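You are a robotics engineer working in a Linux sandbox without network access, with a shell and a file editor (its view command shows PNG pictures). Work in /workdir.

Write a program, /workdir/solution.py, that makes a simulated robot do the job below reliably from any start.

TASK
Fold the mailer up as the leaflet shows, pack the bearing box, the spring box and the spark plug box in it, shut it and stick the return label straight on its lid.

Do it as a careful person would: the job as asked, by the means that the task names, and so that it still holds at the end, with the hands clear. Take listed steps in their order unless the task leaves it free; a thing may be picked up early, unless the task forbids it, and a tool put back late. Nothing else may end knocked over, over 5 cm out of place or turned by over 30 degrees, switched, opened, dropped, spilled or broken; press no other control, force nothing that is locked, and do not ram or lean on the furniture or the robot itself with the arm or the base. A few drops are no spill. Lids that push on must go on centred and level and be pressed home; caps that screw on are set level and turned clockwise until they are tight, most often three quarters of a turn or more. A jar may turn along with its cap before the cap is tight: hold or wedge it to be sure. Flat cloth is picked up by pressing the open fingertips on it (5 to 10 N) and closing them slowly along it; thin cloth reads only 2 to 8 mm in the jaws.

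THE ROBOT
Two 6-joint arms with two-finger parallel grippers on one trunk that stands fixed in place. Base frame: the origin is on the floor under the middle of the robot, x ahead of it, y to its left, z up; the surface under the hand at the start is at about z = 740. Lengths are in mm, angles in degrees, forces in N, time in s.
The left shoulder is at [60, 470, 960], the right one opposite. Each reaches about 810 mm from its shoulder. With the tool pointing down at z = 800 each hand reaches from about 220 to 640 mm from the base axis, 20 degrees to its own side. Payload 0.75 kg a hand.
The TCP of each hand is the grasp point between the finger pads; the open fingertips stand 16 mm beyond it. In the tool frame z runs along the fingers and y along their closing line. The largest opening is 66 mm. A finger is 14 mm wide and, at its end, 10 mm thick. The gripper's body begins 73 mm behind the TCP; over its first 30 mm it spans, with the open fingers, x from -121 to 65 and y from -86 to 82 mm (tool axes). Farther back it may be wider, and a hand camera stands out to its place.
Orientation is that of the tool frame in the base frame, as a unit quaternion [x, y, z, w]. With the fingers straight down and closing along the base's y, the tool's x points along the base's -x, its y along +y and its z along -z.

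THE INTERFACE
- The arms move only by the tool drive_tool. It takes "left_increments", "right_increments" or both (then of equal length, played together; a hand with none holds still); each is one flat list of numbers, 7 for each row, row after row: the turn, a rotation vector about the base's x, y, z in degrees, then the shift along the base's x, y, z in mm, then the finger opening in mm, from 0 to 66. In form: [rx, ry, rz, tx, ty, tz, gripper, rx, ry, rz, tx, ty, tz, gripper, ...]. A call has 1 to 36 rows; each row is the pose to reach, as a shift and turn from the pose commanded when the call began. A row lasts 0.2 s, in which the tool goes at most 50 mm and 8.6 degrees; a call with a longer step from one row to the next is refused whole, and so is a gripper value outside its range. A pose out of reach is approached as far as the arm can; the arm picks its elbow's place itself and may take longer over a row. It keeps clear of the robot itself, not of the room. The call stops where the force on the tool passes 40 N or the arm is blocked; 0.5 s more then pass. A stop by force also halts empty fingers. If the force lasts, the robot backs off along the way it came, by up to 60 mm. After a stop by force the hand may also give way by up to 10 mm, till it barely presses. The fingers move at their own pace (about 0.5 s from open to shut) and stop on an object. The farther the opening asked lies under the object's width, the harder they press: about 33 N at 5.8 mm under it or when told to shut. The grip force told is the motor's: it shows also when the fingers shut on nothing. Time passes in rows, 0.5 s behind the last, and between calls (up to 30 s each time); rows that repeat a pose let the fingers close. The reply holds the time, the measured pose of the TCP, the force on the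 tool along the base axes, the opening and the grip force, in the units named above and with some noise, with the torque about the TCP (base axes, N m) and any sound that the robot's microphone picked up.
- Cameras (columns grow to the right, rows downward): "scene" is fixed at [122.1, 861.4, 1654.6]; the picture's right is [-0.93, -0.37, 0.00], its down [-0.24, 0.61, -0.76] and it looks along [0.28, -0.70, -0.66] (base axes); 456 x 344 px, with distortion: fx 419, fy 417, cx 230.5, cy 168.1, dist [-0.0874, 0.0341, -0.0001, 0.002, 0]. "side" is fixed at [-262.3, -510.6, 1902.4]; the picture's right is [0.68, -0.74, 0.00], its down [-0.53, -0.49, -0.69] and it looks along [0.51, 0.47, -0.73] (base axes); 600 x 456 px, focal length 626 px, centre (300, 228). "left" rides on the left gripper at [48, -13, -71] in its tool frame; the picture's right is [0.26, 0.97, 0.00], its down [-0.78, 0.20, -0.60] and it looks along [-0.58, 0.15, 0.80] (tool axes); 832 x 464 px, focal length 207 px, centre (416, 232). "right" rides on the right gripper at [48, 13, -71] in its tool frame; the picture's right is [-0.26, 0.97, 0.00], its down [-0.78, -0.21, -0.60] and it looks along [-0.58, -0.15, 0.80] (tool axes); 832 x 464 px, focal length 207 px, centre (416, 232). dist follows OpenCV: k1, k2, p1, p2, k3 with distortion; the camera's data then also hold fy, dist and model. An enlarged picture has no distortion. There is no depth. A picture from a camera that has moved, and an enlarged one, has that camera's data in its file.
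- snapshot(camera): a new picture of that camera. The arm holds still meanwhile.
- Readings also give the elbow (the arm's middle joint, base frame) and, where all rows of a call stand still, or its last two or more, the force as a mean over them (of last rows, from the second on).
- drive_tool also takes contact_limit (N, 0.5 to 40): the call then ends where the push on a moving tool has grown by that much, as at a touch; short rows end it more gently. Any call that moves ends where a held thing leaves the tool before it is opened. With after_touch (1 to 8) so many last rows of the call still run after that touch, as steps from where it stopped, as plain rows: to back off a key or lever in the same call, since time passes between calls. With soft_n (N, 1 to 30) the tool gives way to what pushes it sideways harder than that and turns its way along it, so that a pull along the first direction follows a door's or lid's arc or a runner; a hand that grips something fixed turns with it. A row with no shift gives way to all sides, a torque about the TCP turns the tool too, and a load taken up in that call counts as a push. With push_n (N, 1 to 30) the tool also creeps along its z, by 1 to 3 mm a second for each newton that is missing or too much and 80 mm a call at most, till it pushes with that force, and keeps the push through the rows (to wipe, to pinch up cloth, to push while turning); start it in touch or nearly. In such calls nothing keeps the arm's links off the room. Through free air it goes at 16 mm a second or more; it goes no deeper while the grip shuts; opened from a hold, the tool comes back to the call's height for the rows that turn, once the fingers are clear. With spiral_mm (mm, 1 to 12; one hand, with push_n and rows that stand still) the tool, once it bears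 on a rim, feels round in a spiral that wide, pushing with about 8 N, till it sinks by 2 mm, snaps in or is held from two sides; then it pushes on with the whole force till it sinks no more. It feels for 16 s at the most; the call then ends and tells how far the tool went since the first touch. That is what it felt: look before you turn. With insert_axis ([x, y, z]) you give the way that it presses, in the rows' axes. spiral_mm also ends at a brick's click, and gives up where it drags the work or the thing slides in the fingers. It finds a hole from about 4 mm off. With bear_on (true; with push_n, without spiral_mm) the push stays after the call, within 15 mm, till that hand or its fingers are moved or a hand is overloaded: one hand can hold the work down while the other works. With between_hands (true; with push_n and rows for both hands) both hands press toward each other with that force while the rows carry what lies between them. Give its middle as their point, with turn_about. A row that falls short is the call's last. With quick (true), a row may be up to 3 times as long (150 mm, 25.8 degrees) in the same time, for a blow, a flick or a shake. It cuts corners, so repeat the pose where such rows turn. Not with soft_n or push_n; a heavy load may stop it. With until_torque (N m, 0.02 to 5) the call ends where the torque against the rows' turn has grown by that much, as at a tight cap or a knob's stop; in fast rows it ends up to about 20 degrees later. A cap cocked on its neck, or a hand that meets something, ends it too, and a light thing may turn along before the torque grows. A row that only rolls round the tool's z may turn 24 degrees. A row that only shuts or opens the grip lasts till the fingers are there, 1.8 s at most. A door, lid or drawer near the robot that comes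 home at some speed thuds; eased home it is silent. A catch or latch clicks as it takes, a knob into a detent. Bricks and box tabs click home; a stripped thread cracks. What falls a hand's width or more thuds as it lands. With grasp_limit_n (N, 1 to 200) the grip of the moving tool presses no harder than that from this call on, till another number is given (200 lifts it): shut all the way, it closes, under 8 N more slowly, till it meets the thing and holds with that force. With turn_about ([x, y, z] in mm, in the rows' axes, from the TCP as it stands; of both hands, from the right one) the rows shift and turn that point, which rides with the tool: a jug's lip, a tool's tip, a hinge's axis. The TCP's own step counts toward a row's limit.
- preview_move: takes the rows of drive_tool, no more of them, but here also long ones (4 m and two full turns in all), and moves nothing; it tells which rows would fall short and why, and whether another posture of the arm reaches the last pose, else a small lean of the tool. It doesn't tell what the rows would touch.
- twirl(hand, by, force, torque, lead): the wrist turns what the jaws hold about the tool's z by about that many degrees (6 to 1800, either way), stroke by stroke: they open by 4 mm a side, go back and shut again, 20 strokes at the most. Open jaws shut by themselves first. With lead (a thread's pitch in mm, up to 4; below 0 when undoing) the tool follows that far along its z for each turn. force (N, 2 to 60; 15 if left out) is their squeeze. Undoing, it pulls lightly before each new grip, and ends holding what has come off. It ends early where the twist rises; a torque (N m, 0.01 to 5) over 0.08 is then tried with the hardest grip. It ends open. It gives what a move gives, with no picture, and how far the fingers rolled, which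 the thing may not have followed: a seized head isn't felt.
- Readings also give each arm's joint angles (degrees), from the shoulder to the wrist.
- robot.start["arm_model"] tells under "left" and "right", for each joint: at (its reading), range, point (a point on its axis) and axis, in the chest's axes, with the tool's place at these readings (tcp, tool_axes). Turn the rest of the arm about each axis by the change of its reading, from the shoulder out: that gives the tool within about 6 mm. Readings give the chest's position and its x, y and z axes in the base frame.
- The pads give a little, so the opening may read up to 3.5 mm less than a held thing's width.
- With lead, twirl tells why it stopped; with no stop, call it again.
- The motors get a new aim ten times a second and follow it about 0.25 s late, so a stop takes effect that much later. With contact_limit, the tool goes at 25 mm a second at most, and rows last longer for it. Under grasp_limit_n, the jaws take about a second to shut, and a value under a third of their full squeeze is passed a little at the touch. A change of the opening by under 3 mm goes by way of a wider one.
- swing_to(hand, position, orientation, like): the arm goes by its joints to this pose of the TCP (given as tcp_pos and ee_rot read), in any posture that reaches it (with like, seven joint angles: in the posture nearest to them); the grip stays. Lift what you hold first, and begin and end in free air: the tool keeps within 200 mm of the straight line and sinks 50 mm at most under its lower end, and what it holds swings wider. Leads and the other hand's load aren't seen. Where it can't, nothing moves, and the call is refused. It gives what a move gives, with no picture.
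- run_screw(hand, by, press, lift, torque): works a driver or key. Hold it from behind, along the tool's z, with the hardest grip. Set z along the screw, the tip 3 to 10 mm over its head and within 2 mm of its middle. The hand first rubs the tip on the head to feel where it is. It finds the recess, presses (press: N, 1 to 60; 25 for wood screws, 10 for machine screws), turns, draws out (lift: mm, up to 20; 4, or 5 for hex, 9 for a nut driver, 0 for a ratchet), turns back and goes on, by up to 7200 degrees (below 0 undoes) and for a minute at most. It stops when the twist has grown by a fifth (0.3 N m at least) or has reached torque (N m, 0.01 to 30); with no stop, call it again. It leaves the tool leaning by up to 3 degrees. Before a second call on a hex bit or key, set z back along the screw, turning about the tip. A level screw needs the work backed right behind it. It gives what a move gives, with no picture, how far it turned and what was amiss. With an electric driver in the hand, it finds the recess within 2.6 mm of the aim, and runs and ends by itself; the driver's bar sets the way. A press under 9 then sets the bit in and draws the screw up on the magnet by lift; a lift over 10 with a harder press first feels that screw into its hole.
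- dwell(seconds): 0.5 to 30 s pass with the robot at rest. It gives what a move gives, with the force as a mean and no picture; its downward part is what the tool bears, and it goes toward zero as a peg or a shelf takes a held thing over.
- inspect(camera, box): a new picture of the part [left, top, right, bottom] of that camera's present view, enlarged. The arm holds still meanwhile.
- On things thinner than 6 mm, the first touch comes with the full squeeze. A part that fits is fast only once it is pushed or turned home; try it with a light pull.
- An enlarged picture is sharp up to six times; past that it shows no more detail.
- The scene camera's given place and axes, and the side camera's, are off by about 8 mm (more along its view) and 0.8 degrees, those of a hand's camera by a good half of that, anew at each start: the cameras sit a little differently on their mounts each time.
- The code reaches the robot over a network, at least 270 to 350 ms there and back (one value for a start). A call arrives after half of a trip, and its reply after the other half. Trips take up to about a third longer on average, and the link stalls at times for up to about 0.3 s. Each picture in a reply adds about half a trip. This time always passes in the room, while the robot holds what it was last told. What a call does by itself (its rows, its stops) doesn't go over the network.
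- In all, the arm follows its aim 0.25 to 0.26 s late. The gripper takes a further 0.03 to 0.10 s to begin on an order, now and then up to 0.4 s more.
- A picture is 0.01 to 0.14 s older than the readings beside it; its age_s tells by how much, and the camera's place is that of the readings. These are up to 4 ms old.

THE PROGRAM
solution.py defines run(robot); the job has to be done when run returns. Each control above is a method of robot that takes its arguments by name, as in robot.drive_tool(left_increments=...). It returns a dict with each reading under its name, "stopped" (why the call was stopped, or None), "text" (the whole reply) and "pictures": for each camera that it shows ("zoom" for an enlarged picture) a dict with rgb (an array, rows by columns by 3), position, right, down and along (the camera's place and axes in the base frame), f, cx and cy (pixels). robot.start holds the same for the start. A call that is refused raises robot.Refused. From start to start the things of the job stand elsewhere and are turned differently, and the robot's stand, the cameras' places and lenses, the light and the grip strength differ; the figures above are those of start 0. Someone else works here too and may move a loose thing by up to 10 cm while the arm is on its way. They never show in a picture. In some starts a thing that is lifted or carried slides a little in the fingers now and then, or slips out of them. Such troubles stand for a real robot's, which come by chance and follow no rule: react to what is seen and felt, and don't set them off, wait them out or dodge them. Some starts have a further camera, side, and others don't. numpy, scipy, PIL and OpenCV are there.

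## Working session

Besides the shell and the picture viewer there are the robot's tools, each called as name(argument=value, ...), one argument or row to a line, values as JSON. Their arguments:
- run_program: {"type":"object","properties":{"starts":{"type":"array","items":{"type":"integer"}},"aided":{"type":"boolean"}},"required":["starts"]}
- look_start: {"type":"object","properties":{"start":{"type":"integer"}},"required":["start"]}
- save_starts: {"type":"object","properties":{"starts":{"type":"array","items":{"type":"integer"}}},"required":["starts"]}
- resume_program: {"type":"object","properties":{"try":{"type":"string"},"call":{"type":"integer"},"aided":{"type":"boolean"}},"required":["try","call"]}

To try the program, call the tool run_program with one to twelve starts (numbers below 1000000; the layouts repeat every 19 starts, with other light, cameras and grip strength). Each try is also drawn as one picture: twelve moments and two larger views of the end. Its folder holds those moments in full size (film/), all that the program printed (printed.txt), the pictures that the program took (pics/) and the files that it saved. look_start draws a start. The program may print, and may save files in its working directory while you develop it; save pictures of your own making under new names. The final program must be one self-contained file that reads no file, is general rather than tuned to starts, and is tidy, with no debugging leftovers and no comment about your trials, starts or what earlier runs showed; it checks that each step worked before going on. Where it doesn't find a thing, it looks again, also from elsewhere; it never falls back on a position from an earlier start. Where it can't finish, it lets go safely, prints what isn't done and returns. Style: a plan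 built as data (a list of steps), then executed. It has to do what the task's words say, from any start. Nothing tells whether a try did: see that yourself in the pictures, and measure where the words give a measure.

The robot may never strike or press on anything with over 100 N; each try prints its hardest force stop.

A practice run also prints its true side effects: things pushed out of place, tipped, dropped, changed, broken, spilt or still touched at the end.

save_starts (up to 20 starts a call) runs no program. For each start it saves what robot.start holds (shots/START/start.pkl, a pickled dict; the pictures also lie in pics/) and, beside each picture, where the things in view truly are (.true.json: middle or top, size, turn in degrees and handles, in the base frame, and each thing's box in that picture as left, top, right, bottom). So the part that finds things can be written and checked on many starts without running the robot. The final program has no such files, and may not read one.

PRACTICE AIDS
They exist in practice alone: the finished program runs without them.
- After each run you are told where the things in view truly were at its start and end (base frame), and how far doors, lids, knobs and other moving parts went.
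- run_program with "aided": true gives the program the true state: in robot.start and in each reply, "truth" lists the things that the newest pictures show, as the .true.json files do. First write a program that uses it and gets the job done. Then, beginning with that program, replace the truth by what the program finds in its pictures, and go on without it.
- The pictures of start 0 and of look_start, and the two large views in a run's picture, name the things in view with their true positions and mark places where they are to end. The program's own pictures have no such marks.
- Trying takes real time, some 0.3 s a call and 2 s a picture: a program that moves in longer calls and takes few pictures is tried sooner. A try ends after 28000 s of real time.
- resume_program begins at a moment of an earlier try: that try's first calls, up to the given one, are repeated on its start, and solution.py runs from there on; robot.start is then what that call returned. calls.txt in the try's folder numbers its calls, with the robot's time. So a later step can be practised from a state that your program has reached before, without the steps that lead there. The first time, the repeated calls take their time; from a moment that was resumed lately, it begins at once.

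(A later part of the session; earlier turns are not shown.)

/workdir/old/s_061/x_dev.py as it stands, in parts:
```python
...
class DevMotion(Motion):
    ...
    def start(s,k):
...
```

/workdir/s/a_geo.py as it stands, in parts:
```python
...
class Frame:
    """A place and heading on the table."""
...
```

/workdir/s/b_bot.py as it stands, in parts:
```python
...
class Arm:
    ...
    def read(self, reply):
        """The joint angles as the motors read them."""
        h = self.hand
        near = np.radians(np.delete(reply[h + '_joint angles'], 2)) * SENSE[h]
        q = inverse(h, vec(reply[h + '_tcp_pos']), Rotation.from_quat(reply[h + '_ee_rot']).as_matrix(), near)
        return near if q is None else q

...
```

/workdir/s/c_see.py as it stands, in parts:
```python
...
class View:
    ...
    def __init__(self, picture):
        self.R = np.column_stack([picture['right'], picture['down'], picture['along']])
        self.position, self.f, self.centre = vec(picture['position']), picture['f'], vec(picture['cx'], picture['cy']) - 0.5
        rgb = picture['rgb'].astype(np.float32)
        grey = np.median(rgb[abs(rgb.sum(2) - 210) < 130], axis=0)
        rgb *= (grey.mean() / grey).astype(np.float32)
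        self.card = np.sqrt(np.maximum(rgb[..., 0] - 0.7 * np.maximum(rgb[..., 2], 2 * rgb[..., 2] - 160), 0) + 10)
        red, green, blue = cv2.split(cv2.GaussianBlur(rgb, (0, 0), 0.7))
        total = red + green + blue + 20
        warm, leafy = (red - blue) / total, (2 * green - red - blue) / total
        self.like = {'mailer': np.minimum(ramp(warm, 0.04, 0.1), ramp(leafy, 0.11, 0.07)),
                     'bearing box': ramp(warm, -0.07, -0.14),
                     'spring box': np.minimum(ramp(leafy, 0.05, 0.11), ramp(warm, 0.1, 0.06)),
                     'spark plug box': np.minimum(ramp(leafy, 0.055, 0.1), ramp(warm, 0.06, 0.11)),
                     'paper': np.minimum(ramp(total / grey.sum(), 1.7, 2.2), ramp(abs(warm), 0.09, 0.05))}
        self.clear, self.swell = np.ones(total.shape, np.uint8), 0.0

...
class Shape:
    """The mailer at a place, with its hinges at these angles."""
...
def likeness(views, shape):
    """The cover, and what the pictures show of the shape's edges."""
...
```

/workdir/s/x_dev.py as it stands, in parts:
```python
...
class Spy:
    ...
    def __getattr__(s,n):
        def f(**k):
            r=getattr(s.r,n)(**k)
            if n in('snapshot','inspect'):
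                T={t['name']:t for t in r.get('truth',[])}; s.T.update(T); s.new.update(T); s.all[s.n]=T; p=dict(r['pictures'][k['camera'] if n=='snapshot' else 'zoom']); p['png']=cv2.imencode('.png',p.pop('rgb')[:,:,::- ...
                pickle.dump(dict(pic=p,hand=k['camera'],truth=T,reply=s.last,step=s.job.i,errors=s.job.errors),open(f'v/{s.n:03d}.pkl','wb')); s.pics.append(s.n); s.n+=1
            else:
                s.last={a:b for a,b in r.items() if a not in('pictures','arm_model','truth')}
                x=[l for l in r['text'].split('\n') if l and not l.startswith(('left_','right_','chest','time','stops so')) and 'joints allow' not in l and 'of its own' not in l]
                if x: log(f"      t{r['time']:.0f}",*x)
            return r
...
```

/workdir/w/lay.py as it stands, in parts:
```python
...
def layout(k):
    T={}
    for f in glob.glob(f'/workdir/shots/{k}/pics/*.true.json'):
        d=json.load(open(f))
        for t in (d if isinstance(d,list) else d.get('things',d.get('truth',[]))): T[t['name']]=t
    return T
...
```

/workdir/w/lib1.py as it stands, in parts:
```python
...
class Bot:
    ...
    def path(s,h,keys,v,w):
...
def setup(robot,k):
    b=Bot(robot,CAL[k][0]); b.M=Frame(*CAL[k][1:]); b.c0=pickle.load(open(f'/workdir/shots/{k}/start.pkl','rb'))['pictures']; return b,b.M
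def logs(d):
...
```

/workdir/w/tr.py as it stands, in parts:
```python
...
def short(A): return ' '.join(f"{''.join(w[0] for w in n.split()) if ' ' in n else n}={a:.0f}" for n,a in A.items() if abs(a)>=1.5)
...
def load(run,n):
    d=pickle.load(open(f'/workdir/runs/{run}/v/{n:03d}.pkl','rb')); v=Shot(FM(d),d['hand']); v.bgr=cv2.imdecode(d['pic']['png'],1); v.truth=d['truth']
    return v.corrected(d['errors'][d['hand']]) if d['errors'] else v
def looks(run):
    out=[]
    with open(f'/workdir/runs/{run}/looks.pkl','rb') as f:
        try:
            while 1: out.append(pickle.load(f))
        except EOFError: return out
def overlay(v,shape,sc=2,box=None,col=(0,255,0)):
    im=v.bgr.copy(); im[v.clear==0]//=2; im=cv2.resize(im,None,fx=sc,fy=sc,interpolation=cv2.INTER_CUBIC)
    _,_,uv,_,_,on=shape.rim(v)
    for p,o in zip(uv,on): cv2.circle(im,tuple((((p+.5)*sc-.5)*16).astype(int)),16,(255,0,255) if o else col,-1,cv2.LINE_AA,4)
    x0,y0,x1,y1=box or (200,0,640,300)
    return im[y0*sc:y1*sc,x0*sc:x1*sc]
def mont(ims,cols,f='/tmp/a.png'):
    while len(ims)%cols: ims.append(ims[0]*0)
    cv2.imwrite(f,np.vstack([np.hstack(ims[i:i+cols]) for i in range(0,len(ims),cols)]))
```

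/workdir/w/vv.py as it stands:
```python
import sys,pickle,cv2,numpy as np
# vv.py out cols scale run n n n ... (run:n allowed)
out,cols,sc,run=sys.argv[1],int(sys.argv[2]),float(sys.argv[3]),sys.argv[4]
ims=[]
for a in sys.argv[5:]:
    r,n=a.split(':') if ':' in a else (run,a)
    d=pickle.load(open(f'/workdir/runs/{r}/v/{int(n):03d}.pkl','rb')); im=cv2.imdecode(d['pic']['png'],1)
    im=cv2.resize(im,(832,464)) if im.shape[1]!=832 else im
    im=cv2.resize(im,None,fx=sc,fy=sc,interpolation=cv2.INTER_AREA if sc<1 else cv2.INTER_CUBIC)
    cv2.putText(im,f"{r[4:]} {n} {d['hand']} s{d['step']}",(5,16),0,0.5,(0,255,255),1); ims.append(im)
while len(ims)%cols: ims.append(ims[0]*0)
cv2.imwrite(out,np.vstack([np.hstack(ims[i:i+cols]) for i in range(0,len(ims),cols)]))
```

```bash
cd /workdir && sed -n '18,42p;132,170p' runs/064_start6/log.txt | cut -c1-170; cat w/dry.py; python3 w/vv.py /tmp/a.png 2 0.8 064_start6 24 27 28 29
```

```text
== 2 t131 move the spark plug box out of the way
        t136 l[-222,8,243] e[-1,0,-2] g66 r[188,-110,247] e[-2,4,2] g66
    look[25, 26]  [347.3  56.4 286.6]   ERR [-0.5  0.4  0.1] 
        t145 l[2,2,110] e[2,2,0] g66
    box [26, 27] spark plug box [431.2 283.3  66. ] 1.0 [-5.  2.] 0 z [740.0, 762.0] tilt 0
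        t149 l[1,2,45] e[1,2,0] g66
    box [27, 28] spark plug box [431.4 283.1  66. ] 0.92 [-5.  2.] 0 z [740.0, 762.0] tilt 0
        t155 l[1,2,8] e[1,2,-2] g23
        t157 l[0,0,97] e[0,0,-3] g23
        t170 l[-5,0,16] e[-5,0,5] g23
        t174 l[0,-1,109] e[0,-1,-1] g66
    box [28, 29] spark plug box [448.3 409.2  -0.6] 0.8 [-5.  2.] -1 z [740.0, 780.0] tilt 12
== 3 t176 lay the blank square
        t181 l[-221,10,245] e[1,1,0] g66 r[188,-111,245] e[-3,3,0] g66
    look[30, 31]  [347.3  56.5 286.6]   ERR [-0.5  0.6  0. ] 
      t194 stopped in row 13 (right hand): the force on the tool passed its limit at 40 N (the readings are from after the stop); the commanded pose is now the measured o
        t196 l[283,254,748] e[1,-1,1] r[407,-132,749] e[0,0,0]
        t199 l[300,281,829] e[0,0,-2] g13
        t202 r[377,-132,835] e[0,0,2] g12
        t208 l[-220,10,247] e[2,1,2] g66 r[190,-114,244] e[0,0,-1] g66
    look[32, 33]  [344.2  61.3 287. ]   ERR [-0.4  0.6  0.1] 
        t224 l[258,268,835] e[-1,2,-1] r[408,-111,836] e[0,1,0]
        t231 l[-221,26,246] e[-1,0,1] g66 r[181,-129,245] e[0,-1,0] g66
    look[34, 35]  [338.4  72.6 290.1]   ERR [-0.6  0.5  0.1] 
== 4 t232 lift the lid end
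== 14 t742 bring the tray to the middle
        t749 l[-189,-100,151] e[1,0,1] g24
        t756 l[-213,-58,246] e[1,1,1] g66 r[215,-52,245] e[-1,-1,0] g66
    look[68, 69]  [368.5 132.5 269.7] front=89 back=69 lfe=-12 lbe=-3 rfe=91 rbe=93  ERR [-1.1  0.4  0.1] 
      t768 stopped in row 16 (left hand): the force on the tool passed its limit at 40 N (the readings are from after the stop); the commanded pose is now the measured on
        t770 l[376,314,748] e[1,0,0] r[368,-94,748] e[0,-1,0]
        t773 l[373,350,830] e[-1,1,0] g12
        t776 r[367,-127,831] e[0,-1,0] g12
        t780 l[-214,-57,243] e[1,-1,-2] g66 r[216,-53,245] e[1,1,0] g66
    look[70, 71]  [370.6 118.  269. ] front=89 back=69 lfe=-12 lbe=-3 rfe=91 rbe=93  ERR [-1.1  0.3  0. ] 
      t791 stopped in row 12 (right hand): the force on the tool passed its limit at 40 N (the readings are from after the stop); the commanded pose is now the measured o
        t793 l[374,316,746] e[0,0,0] r[371,-87,749] e[0,-1,-1]
      t794 stopped in row 1 (left hand): the force on the tool passed its limit at 40 N (the readings are from after the stop); the commanded pose is now the measured one
        t797 l[376,314,749] e[0,0,0]
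        t800 l[375,316,825] e[0,0,-1] g12
        t803 r[369,-120,832] e[0,1,0] g12
        t807 l[-214,-59,243] e[0,0,-2] g66 r[216,-51,246] e[0,1,1] g65
    look[72, 73]  [372.4 115.7 269. ] front=89 back=69 lfe=-11 lbe=-3 rfe=91 rbe=92  ERR [-0.8  0.7  0. ] 
      t819 stopped in row 16 (left hand): the force on the tool passed its limit at 40 N (the readings are from after the stop); the commanded pose is now the measured on
        t821 l[379,298,748] e[0,0,0] r[368,-110,747] e[0,0,0]
        t824 l[380,332,831] e[2,0,1] g12
        t827 r[369,-141,829] e[1,2,-1] g12
        t831 l[-213,-59,243] e[1,0,-2] g66 r[217,-51,245] e[1,0,0] g66
    look[74, 75]  [374.1 100.4 268.7] front=89 back=69 lfe=-12 lbe=-3 rfe=91 rbe=92  ERR [-0.7  0.5 -0. ] 
      t842 stopped in row 13 (left hand): the force on the tool passed its limit at 40 N (the readings are from after the stop); the commanded pose is now the measured on
        t845 l[378,297,748] e[1,0,0] r[369,-109,748] e[0,0,0]
        t848 l[377,329,827] e[-1,-2,-3] g12
        t850 r[369,-141,832] e[1,1,2] g12
        t855 l[-215,-60,243] e[-1,-1,-2] g66 r[215,-50,243] e[-1,0,-2] g66
    look[76, 77]  [373.9  99.2 268.8] front=89 back=70 lfe=-11 lbe=-3 rfe=91 rbe=92  ERR [-1.2  0.9  0. ] 
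      t865 stopped in row 12 (left hand): the force on the tool passed its limit at 40 N (the readings are from after the stop); the commanded pose is now the measured on
        t868 l[380,301,749] e[0,1,0] r[371,-108,749] e[0,0,0]
        t870 l[379,334,832] e[0,0,1] g12
        t873 r[370,-140,830] e[0,2,-2] g12
        t877 l[-215,-61,243] e[-1,-1,-2] g66 r[217,-48,244] e[0,2,-1] g66
    look[78, 79]  [374.7  97.1 268.8] front=89 back=70 lfe=-12 lbe=-3 rfe=91 rbe=91  ERR [-0.9  0.5  0. ] 
      t889 stopped in row 14 (left hand): the force on the tool passed its limit at 40 N (the readings are from after the stop); the commanded pose is now the measured on
        t891 l[378,287,747] e[0,0,0] r[366,-119,748] e[0,0,0]
FAILED stopped in row 14 (left hand): the force on the tool passed its limit at 40 N (the readings are from after the stop); the commanded pose is now the measured one
import glob
for f in sorted(glob.glob('/workdir/s/[a-w]_*.py'))+['/workdir/s/x_dry.py']: exec(open(f).read())
LEAF={0:(801,41,-91),2:(787,62,-83),10:(761,61,-86),11:(688,77,-86),13:(761,181,-86),16:(791,-37,-82),5:(800,60,-90),14:(840,20,-90),15:(790,60,-90)}
_k=Flap.key
def _key(s,a,*x,**k):
    r=_k(s,a,*x,**k); r.a={'back' if 'wing' in s.panel else s.panel:a}; return r
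Flap.key=_key
def _wrap(cls,name,f):
    g=getattr(cls,name)
    def w(s,*x,**k):
        r=g(s,*x,**k); r.a=f(*x); return r
    setattr(cls,name,w)
_wrap(Folding,'bear',lambda p,a,*x:dict(a))
_wrap(Folding,'side_key',lambda h,o,t,i,*x:{f'{h} outer':o,f'{h} top':t,f'{h} inner':i})
_wrap(Shutting,'tuck_key',lambda l,t,*x:{'lid':l,'tuck':t})
_wrap(Shutting,'lid_key',lambda l,*x:{'lid':l,'tuck':90})
RES={'lift the lid end':{'back':5.5},'raise the back wall':{'back':42},'lift the front edge':{'front':11},'raise the front wall':{'front':50},'fold the back wall up':{'back':84},'fold the front wall up':{'front':86},
 'stand the back wall upright':{'back':88},'crease the tuck':{'tuck':50},'shut the lid':{'lid':90,'tuck':90}}
for h in HANDS: RES.update({f'fold the {h} front ear in':{f'{h} front ear':92},f'fold the {h} back ear in':{f'{h} back ear':92,'back':78},f'lift the {h} side flap':{f'{h} top':5,f'{h} inner':11},f'roll the {h} side over and lock it':{f'{h} {n}':90 for n in('outer','top','inner')},f'fold the {h} wing in':{f'{h} wing':93}})
class DryJob(Job):
    TRIES=1
    def __init__(s,k):
        Job.__init__(s,DryMotion()); s.m.job=s; T=layout(k); F=lambda n,z=TABLE:Frame(*T[n]['centre'][:2],T[n]['yaw'],z)
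        s.mailer=F('mailer'); s.label=F('return label',815); s.boxes={n:F(n) for n in BOXES}; s.leaflet=Frame(*LEAF.get(k,(765,60,-90))).moved(y=-96); s.live={}; s.busy=None; s.drags=0; s.moved=0
    def shoot(s,*h): s.m.time+=1+len(h)*.5; return []
    def track(s,b,d):
        s.angles.update(b); s.live={}; return True
    def sight(s,n,p,k): s.first=False; return p
    def find_label(s,v): pass
    def check_grip(s,n): pass
    def drag(s,g): s.drags+=1; Job.drag(s,g)
    def pick(s,n,l): s.busy=n; s.first=True; s.moved+=len(l)>1; return Job.pick(s,n,l)
    def go(s,frame=None,*a,**k): s.last=frame; Job.go(s,frame,*a,**k)
    def find_box(s,n,v):
        if not s.first: s.boxes[n]=s.last or s.mailer.moved(SLOTS[n][0],4,90); s.busy=None
        s.first=False; return 1
def dry(k,sel=lambda i,st:True,skip=(),limit=10):
    j=DryJob(k)
    for i,st in enumerate(make_plan()):
        st.tries=1; j.step=st; j.m.limit=limit if sel(i,st) else -99; t=j.m.time
        try: j.perform(st)
        except Failed as e: print(k,i,'FAILED',st.what,e); return j
        r=j.m.report(skip)
        if r: print(k,i,st.what,'|',r)
    print(k,'time',round(j.m.time),'drags',j.drags,'staged',j.moved,[j.station(n).origin[:2].astype(int).tolist() for n in('back','front','ears','tray')])
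    return j
def search_best(f,x0,sd,n=400,seed=0):
    r=np.random.default_rng(seed)
    def val(x):
        d=f(x)
        return -1e3 if d is None else -4*np.log(np.exp(-np.clip(list(d.values()),-40,60)/4).sum())
    x=vec(x0); v=val(x); s=1.
    for i in range(n):
        y=x+r.normal(size=len(x))*sd*s*(r.random(len(x))<.6); w=val(y)
        if w>v: x,v=y,w
        s=max(.12,1-i/n)
    d=f(x); print(x.round(0),round(v,1),[(k,round(c)) for k,c in sorted(d.items(),key=lambda i:i[1])[:6]] if d else None); return x
```

View /tmp/a.png

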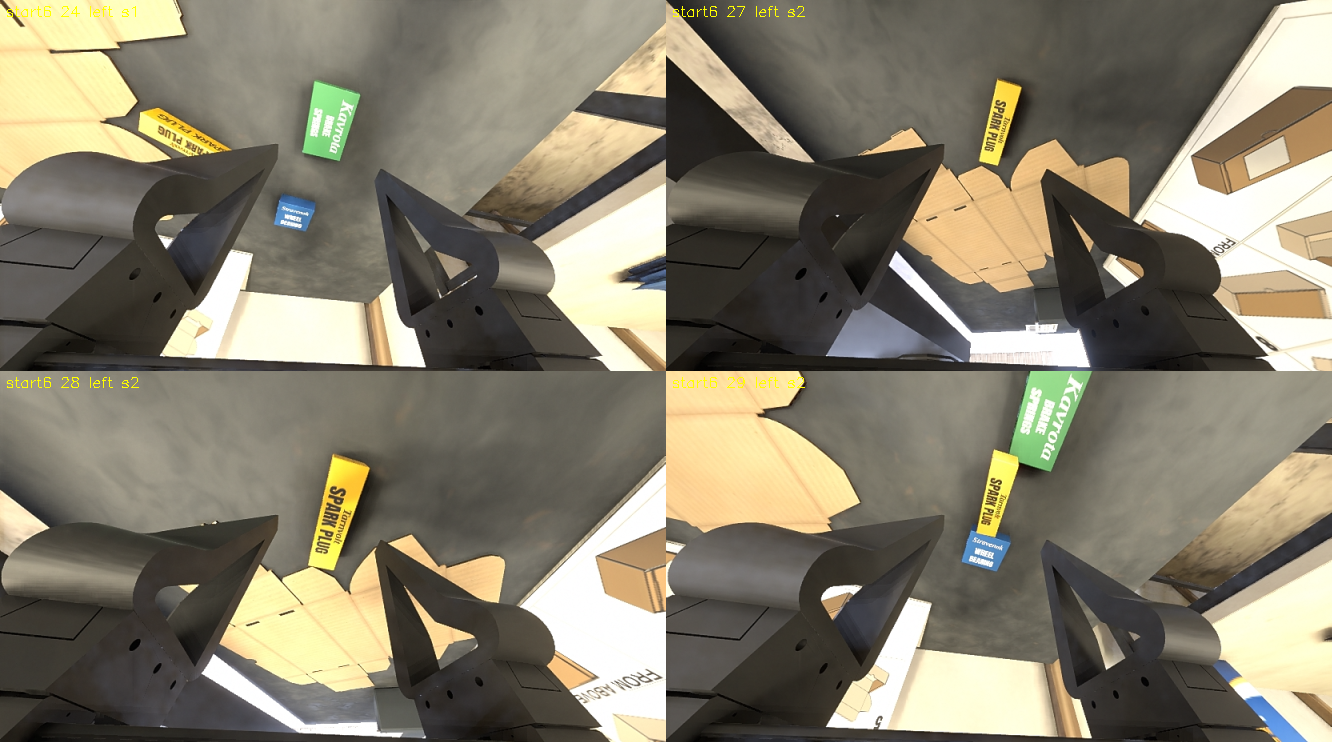

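```bash
cd /workdir; cat w/lay.py; python3 - <<'E'
import sys; sys.path.insert(0,'w')
from lay import layout
for k in range(19):
    T=layout(k); print(k,*[f"{n.split()[0][:3]}({T[n]['centre'][0]:.0f},{T[n]['centre'][1]:.0f},{T[n]['yaw']:.0f})" for n in ('mailer','bearing box','spring box','spark plug box','return label')])
E
python3 - <<'E'
import cv2,numpy as np,pickle
ims=[]
for k in (3,6,8,11,13,0,2,16):
    s=pickle.load(open(f'/workdir/shots/{k}/start.pkl','rb')); p=s['pictures']['scene']
    x,y=np.meshgrid(np.arange(100,1000,3.),np.arange(800,-700,-3.)); P=np.dstack([x,y,x*0+740])-p['position']
    R=np.column_stack([p['right'],p['down'],p['along']]); L=(P@R).reshape(-1,3)
    K=np.array([[p['f'],0,p['cx']],[0,p.get('fy',p['f']),p['cy']],[0,0,1]]); uv=cv2.projectPoints(L,np.zeros(3),np.zeros(3),K,np.array(p.get('dist',[0]*5),float))[0].reshape(*x.shape,2).astype(np.float32)
    im=cv2.remap(p['rgb'][:,:,::-1].copy(),uv,None,1)
    for yy in (400,500,600): cv2.line(im,(0,(800-yy)//3),(300,(800-yy)//3),(0,0,255),1)
    for xx in (300,600): cv2.line(im,((xx-100)//3,0),((xx-100)//3,500),(0,0,255),1)
    cv2.putText(im,str(k),(5,20),0,.7,(0,255,255),2); ims.append(im[:400])
cv2.imwrite('/tmp/a.png',np.vstack([np.hstack(ims[:4]),np.hstack(ims[4:])]))
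E
```

```text
import json,glob,numpy as np
def layout(k):
    T={}
    for f in glob.glob(f'/workdir/shots/{k}/pics/*.true.json'):
        d=json.load(open(f))
        for t in (d if isinstance(d,list) else d.get('things',d.get('truth',[]))): T[t['name']]=t
    return T
if __name__=='__main__':
  for k in range(19):
    T=layout(k)
    print(k,*[f"{s}({T[n]['centre'][0]:.0f},{T[n]['centre'][1]:.0f},{T[n]['yaw']:.0f})" for s,n in (('M','mailer'),('b','bearing box'),('g','spring box'),('y','spark plug box'),('L','return label'),('F','mailer leaflet')) if n in T])
  print([n for n in T if not n.startswith('mailer ')])
0 mai(374,-22,-84) bea(595,392,-48) spr(424,280,48) spa(605,232,101) ret(554,-312,-120)
1 mai(310,23,-80) bea(428,274,-46) spr(553,358,2) spa(565,244,173) ret(598,-316,-78)
2 mai(342,-66,-107) bea(541,364,-149) spr(575,189,-44) spa(460,235,104) ret(635,-400,-129)
3 mai(281,66,-81) bea(438,456,-156) spr(596,275,117) spa(418,329,-141) ret(402,-305,-61)
4 mai(346,52,-113) bea(511,381,169) spr(602,274,-28) spa(310,335,-79) ret(436,-357,-66)
5 mai(465,20,106) bea(551,372,-24) spr(332,302,6) spa(670,286,-102) ret(440,-383,-73)
6 mai(350,54,-74) bea(527,413,84) spr(377,371,9) spa(436,281,-114) ret(469,-239,-91)
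7 mai(341,-58,-72) bea(378,350,80) spr(603,205,-155) spa(318,221,16) ret(500,-309,-90)
8 mai(330,39,-86) bea(405,373,-7) spr(446,529,155) spa(294,346,39) ret(451,-312,-82)
9 mai(279,47,-91) bea(337,500,116) spr(511,237,-91) spa(479,423,7) ret(451,-361,-86)
10 mai(357,-96,-59) bea(501,156,104) spr(437,379,136) spa(444,259,20) ret(602,-296,-93)
11 mai(246,-76,-119) bea(331,279,108) spr(352,372,-70) spa(444,228,161) ret(454,-435,-50)
12 mai(317,3,-93) bea(303,391,-157) spr(586,172,45) spa(491,305,15) ret(517,-401,-120)
13 mai(329,16,-89) bea(503,439,165) spr(468,249,-161) spa(594,366,-113) ret(452,-254,-103)
14 mai(368,41,-100) bea(742,273,-8) spr(505,355,-138) spa(387,374,79) ret(590,-357,-81)
15 mai(443,-13,72) bea(290,376,149) spr(511,294,-65) spa(377,242,160) ret(596,-289,-100)
16 mai(350,-137,-94) bea(463,213,100) spr(658,266,122) spa(309,340,-133) ret(480,-356,-91)
17 mai(353,51,-76) bea(294,352,91) spr(506,366,135) spa(387,300,-41) ret(576,-278,-108)
18 mai(283,-32,-73) bea(305,370,-114) spr(391,259,-121) spa(497,241,178) ret(314,-453,-83)
```

View /tmp/a.png

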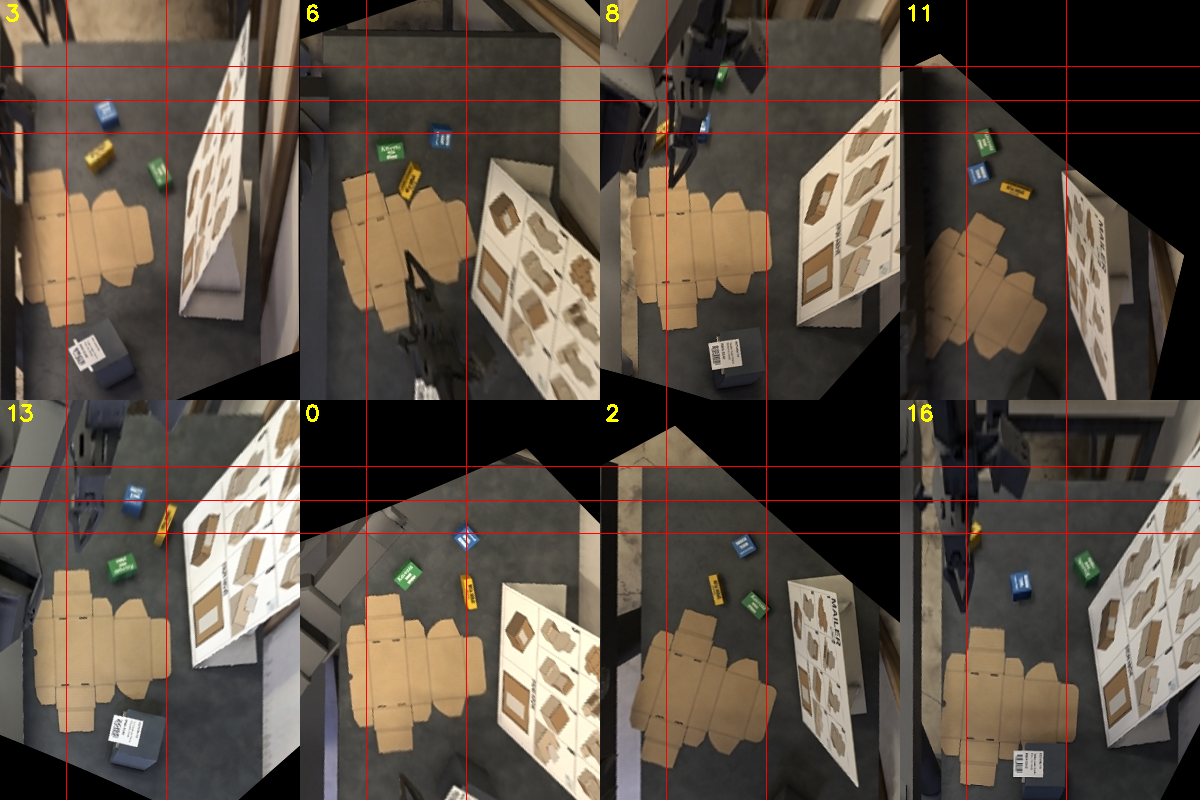

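```bash
cd /workdir && grep -h -i "click\|heard\|thud" runs/06[34]_*/log.txt | cut -c1-200 | sort | uniq -c | sort -rn | head -12; for r in 064_start8 064_start0; do awk '/^== 19/,/^== 20/' runs/$r/log.txt | cut -c1-210 | head -24; done
```

```text
      1       t886 heard: click, click
      1       t1129 heard: click, click
      1       t1044 heard: click, click
      1       t1021 heard: click, click
== 19 t921 roll the left side over and lock it
        t932 l[-255,-1,9] e[-1,1,2]
        t942 l[-114,-3,86] e[2,1,1] g56 r[42,-56,44] e[-1,-3,-1] g3
        t948 l[-94,-4,23] e[-1,0,-1] g31
        t954 l[-98,-2,24] e[2,0,1] g31
        t960 l[-117,-6,116] e[2,0,-2]
        t964 l[-212,-62,245] e[1,0,0] g66
        t970 l[-189,-135,275] e[1,2,0] g66
    look[78, 79]  [368.9  26.3 -91.5] front=86 back=86 lo=50 lt=18 li=86 lfe=89 lbe=90 rfe=90 rbe=89  ERR [ 0.5 -0.3  0.1] front=-5
        t984 l[-125,-3,79] e[-1,1,0]
        t994 l[-114,-5,84] e[2,-1,-2] g56 r[42,-56,44] e[-1,-2,-1] g3
      t997 stopped in row 13 (left hand): the force on the tool passed its limit at 40 N (the readings are from after the stop); the commanded pose is now the measured one
        t999 l[-87,5,71] e[-2,1,0] g58
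        t1002 l[356,128,893] e[-1,-2,-2] g66
        t1007 r[191,-101,149] e[1,-1,-1] g24
        t1014 l[-214,-62,245] e[0,-2,0] g66 r[216,-49,245] e[0,1,0] g66
        t1021 l[-191,-133,276] e[1,2,1] g66 r[198,-124,275] e[-1,1,0] g66
    look[80, 81, 82, 83]  [374.8  21.3 -93.1] front=89 back=85 lo=48 lt=24 li=84 lfe=96 lbe=94 rfe=90 rbe=89  ERR [-0.6 -1.1 -0.1] li=11 lt=-9 lfe=5
        t1048 r[42,-58,45] e[0,-1,0] g3
        t1053 l[-212,-65,245] e[0,1,0] g66
    look[84]  [373.3  23.  -92.8] front=86 back=84 lo=47 lt=31 li=73 lfe=91 lbe=90 rfe=90 rbe=89  ERR [-0.6  0.3 -0. ] front=-5
        t1060 l[-125,-3,79] e[0,1,0]
        t1070 l[-113,-6,84] e[2,-2,-2] g56 r[42,-58,44] e[0,-3,-1] g3
      t1073 stopped in row 14 (left hand): the force on the tool passed its limit at 40 N (the readings are from after the stop); the commanded pose is now the measured one
== 19 t854 roll the left side over and lock it
        t864 l[-255,-2,8] e[-1,0,1]
        t874 l[-113,-3,85] e[2,1,0] g56 r[42,-56,45] e[-1,-3,0] g3
        t880 l[-94,-3,23] e[-1,1,-1] g30
      t886 heard: click, click
        t886 l[-99,-2,23] e[1,0,0] g30
        t892 l[-119,-7,116] e[0,-1,-1]
        t896 l[-217,-50,244] e[0,0,-1] g66
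        t902 l[-198,-125,275] e[0,1,0] g66
    look[77, 78]  [371.4  23.8 271.6] front=89 back=87 lo=89 lt=88 li=90 lfe=89 lbe=90 rfe=73 rbe=91  ERR [ 0.4 -0.4  0.3] 
== 20 t904 stand the back wall upright
```

```bash
cd /workdir && cat > w/t7.py <<'E'
exec(open('/workdir/w/tr.py').read())
run='064_start8'; ims=[]
for L in looks(run):
    if L['pics'][0] in (68,71,73) or (L['step'] in(15,16) and L['bends']):
        V=[load(run,n) for n in L['pics']]; A={**L['got'][1],**L['angles']}; P=Frame(*L['got'][0])
        ear='left front ear' if L['step']==15 else 'left back ear'
        print(L['pics'],L['step'],short(L['angles']),'|',short(L['got'][1]))
        for v in V:
            print([(a,int(likeness([v],Shape(P,{**A,ear:a}))-likeness([v],Shape(P,A)))) for a in (-10,0,20,40,60,70,80,85,90,95,100,120)])
            ims.append(overlay(v,Shape(P,A),box=(250,20,580,260)))
mont(ims[:6],2)
E
python3 w/t7.py
```

```text
[68, 69] 15 rfe=91 front=90 rbe=87 back=72 lfe=91 | front=90 back=73 lbe=-9 rfe=90 rbe=88
[(-10, 54), (0, 0), (20, -100), (40, -102), (60, -85), (70, -57), (80, -21), (85, -7), (90, 0), (95, -6), (100, -23), (120, -54)]
[(-10, -40), (0, 5), (20, -47), (40, -96), (60, -68), (70, -43), (80, -17), (85, -16), (90, -2), (95, 0), (100, -16), (120, -14)]
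[70, 71] 16 rfe=91 front=90 rbe=87 back=67 lfe=91 | front=86 back=67 lfe=90 lbe=74 rfe=91 rbe=88
[(-10, -1286), (0, -1092), (20, -683), (40, -227), (60, -25), (70, -19), (80, -6), (85, -8), (90, -11), (95, -30), (100, -54), (120, -107)]
[(-10, -880), (0, -811), (20, -642), (40, -429), (60, -108), (70, -11), (80, -38), (85, -45), (90, -40), (95, -49), (100, -78), (120, -107)]
[72, 73] 16 rfe=90 front=90 rbe=87 back=68 lfe=91 | front=86 back=69 lfe=88 lbe=79 rfe=90 rbe=89
[(-10, -1232), (0, -1051), (20, -639), (40, -174), (60, -20), (70, -20), (80, -1), (85, -8), (90, 3), (95, -6), (100, -31), (120, -96)]
[(-10, -822), (0, -711), (20, -569), (40, -367), (60, -52), (70, 13), (80, -8), (85, -16), (90, -14), (95, -6), (100, -28), (120, -76)]
```

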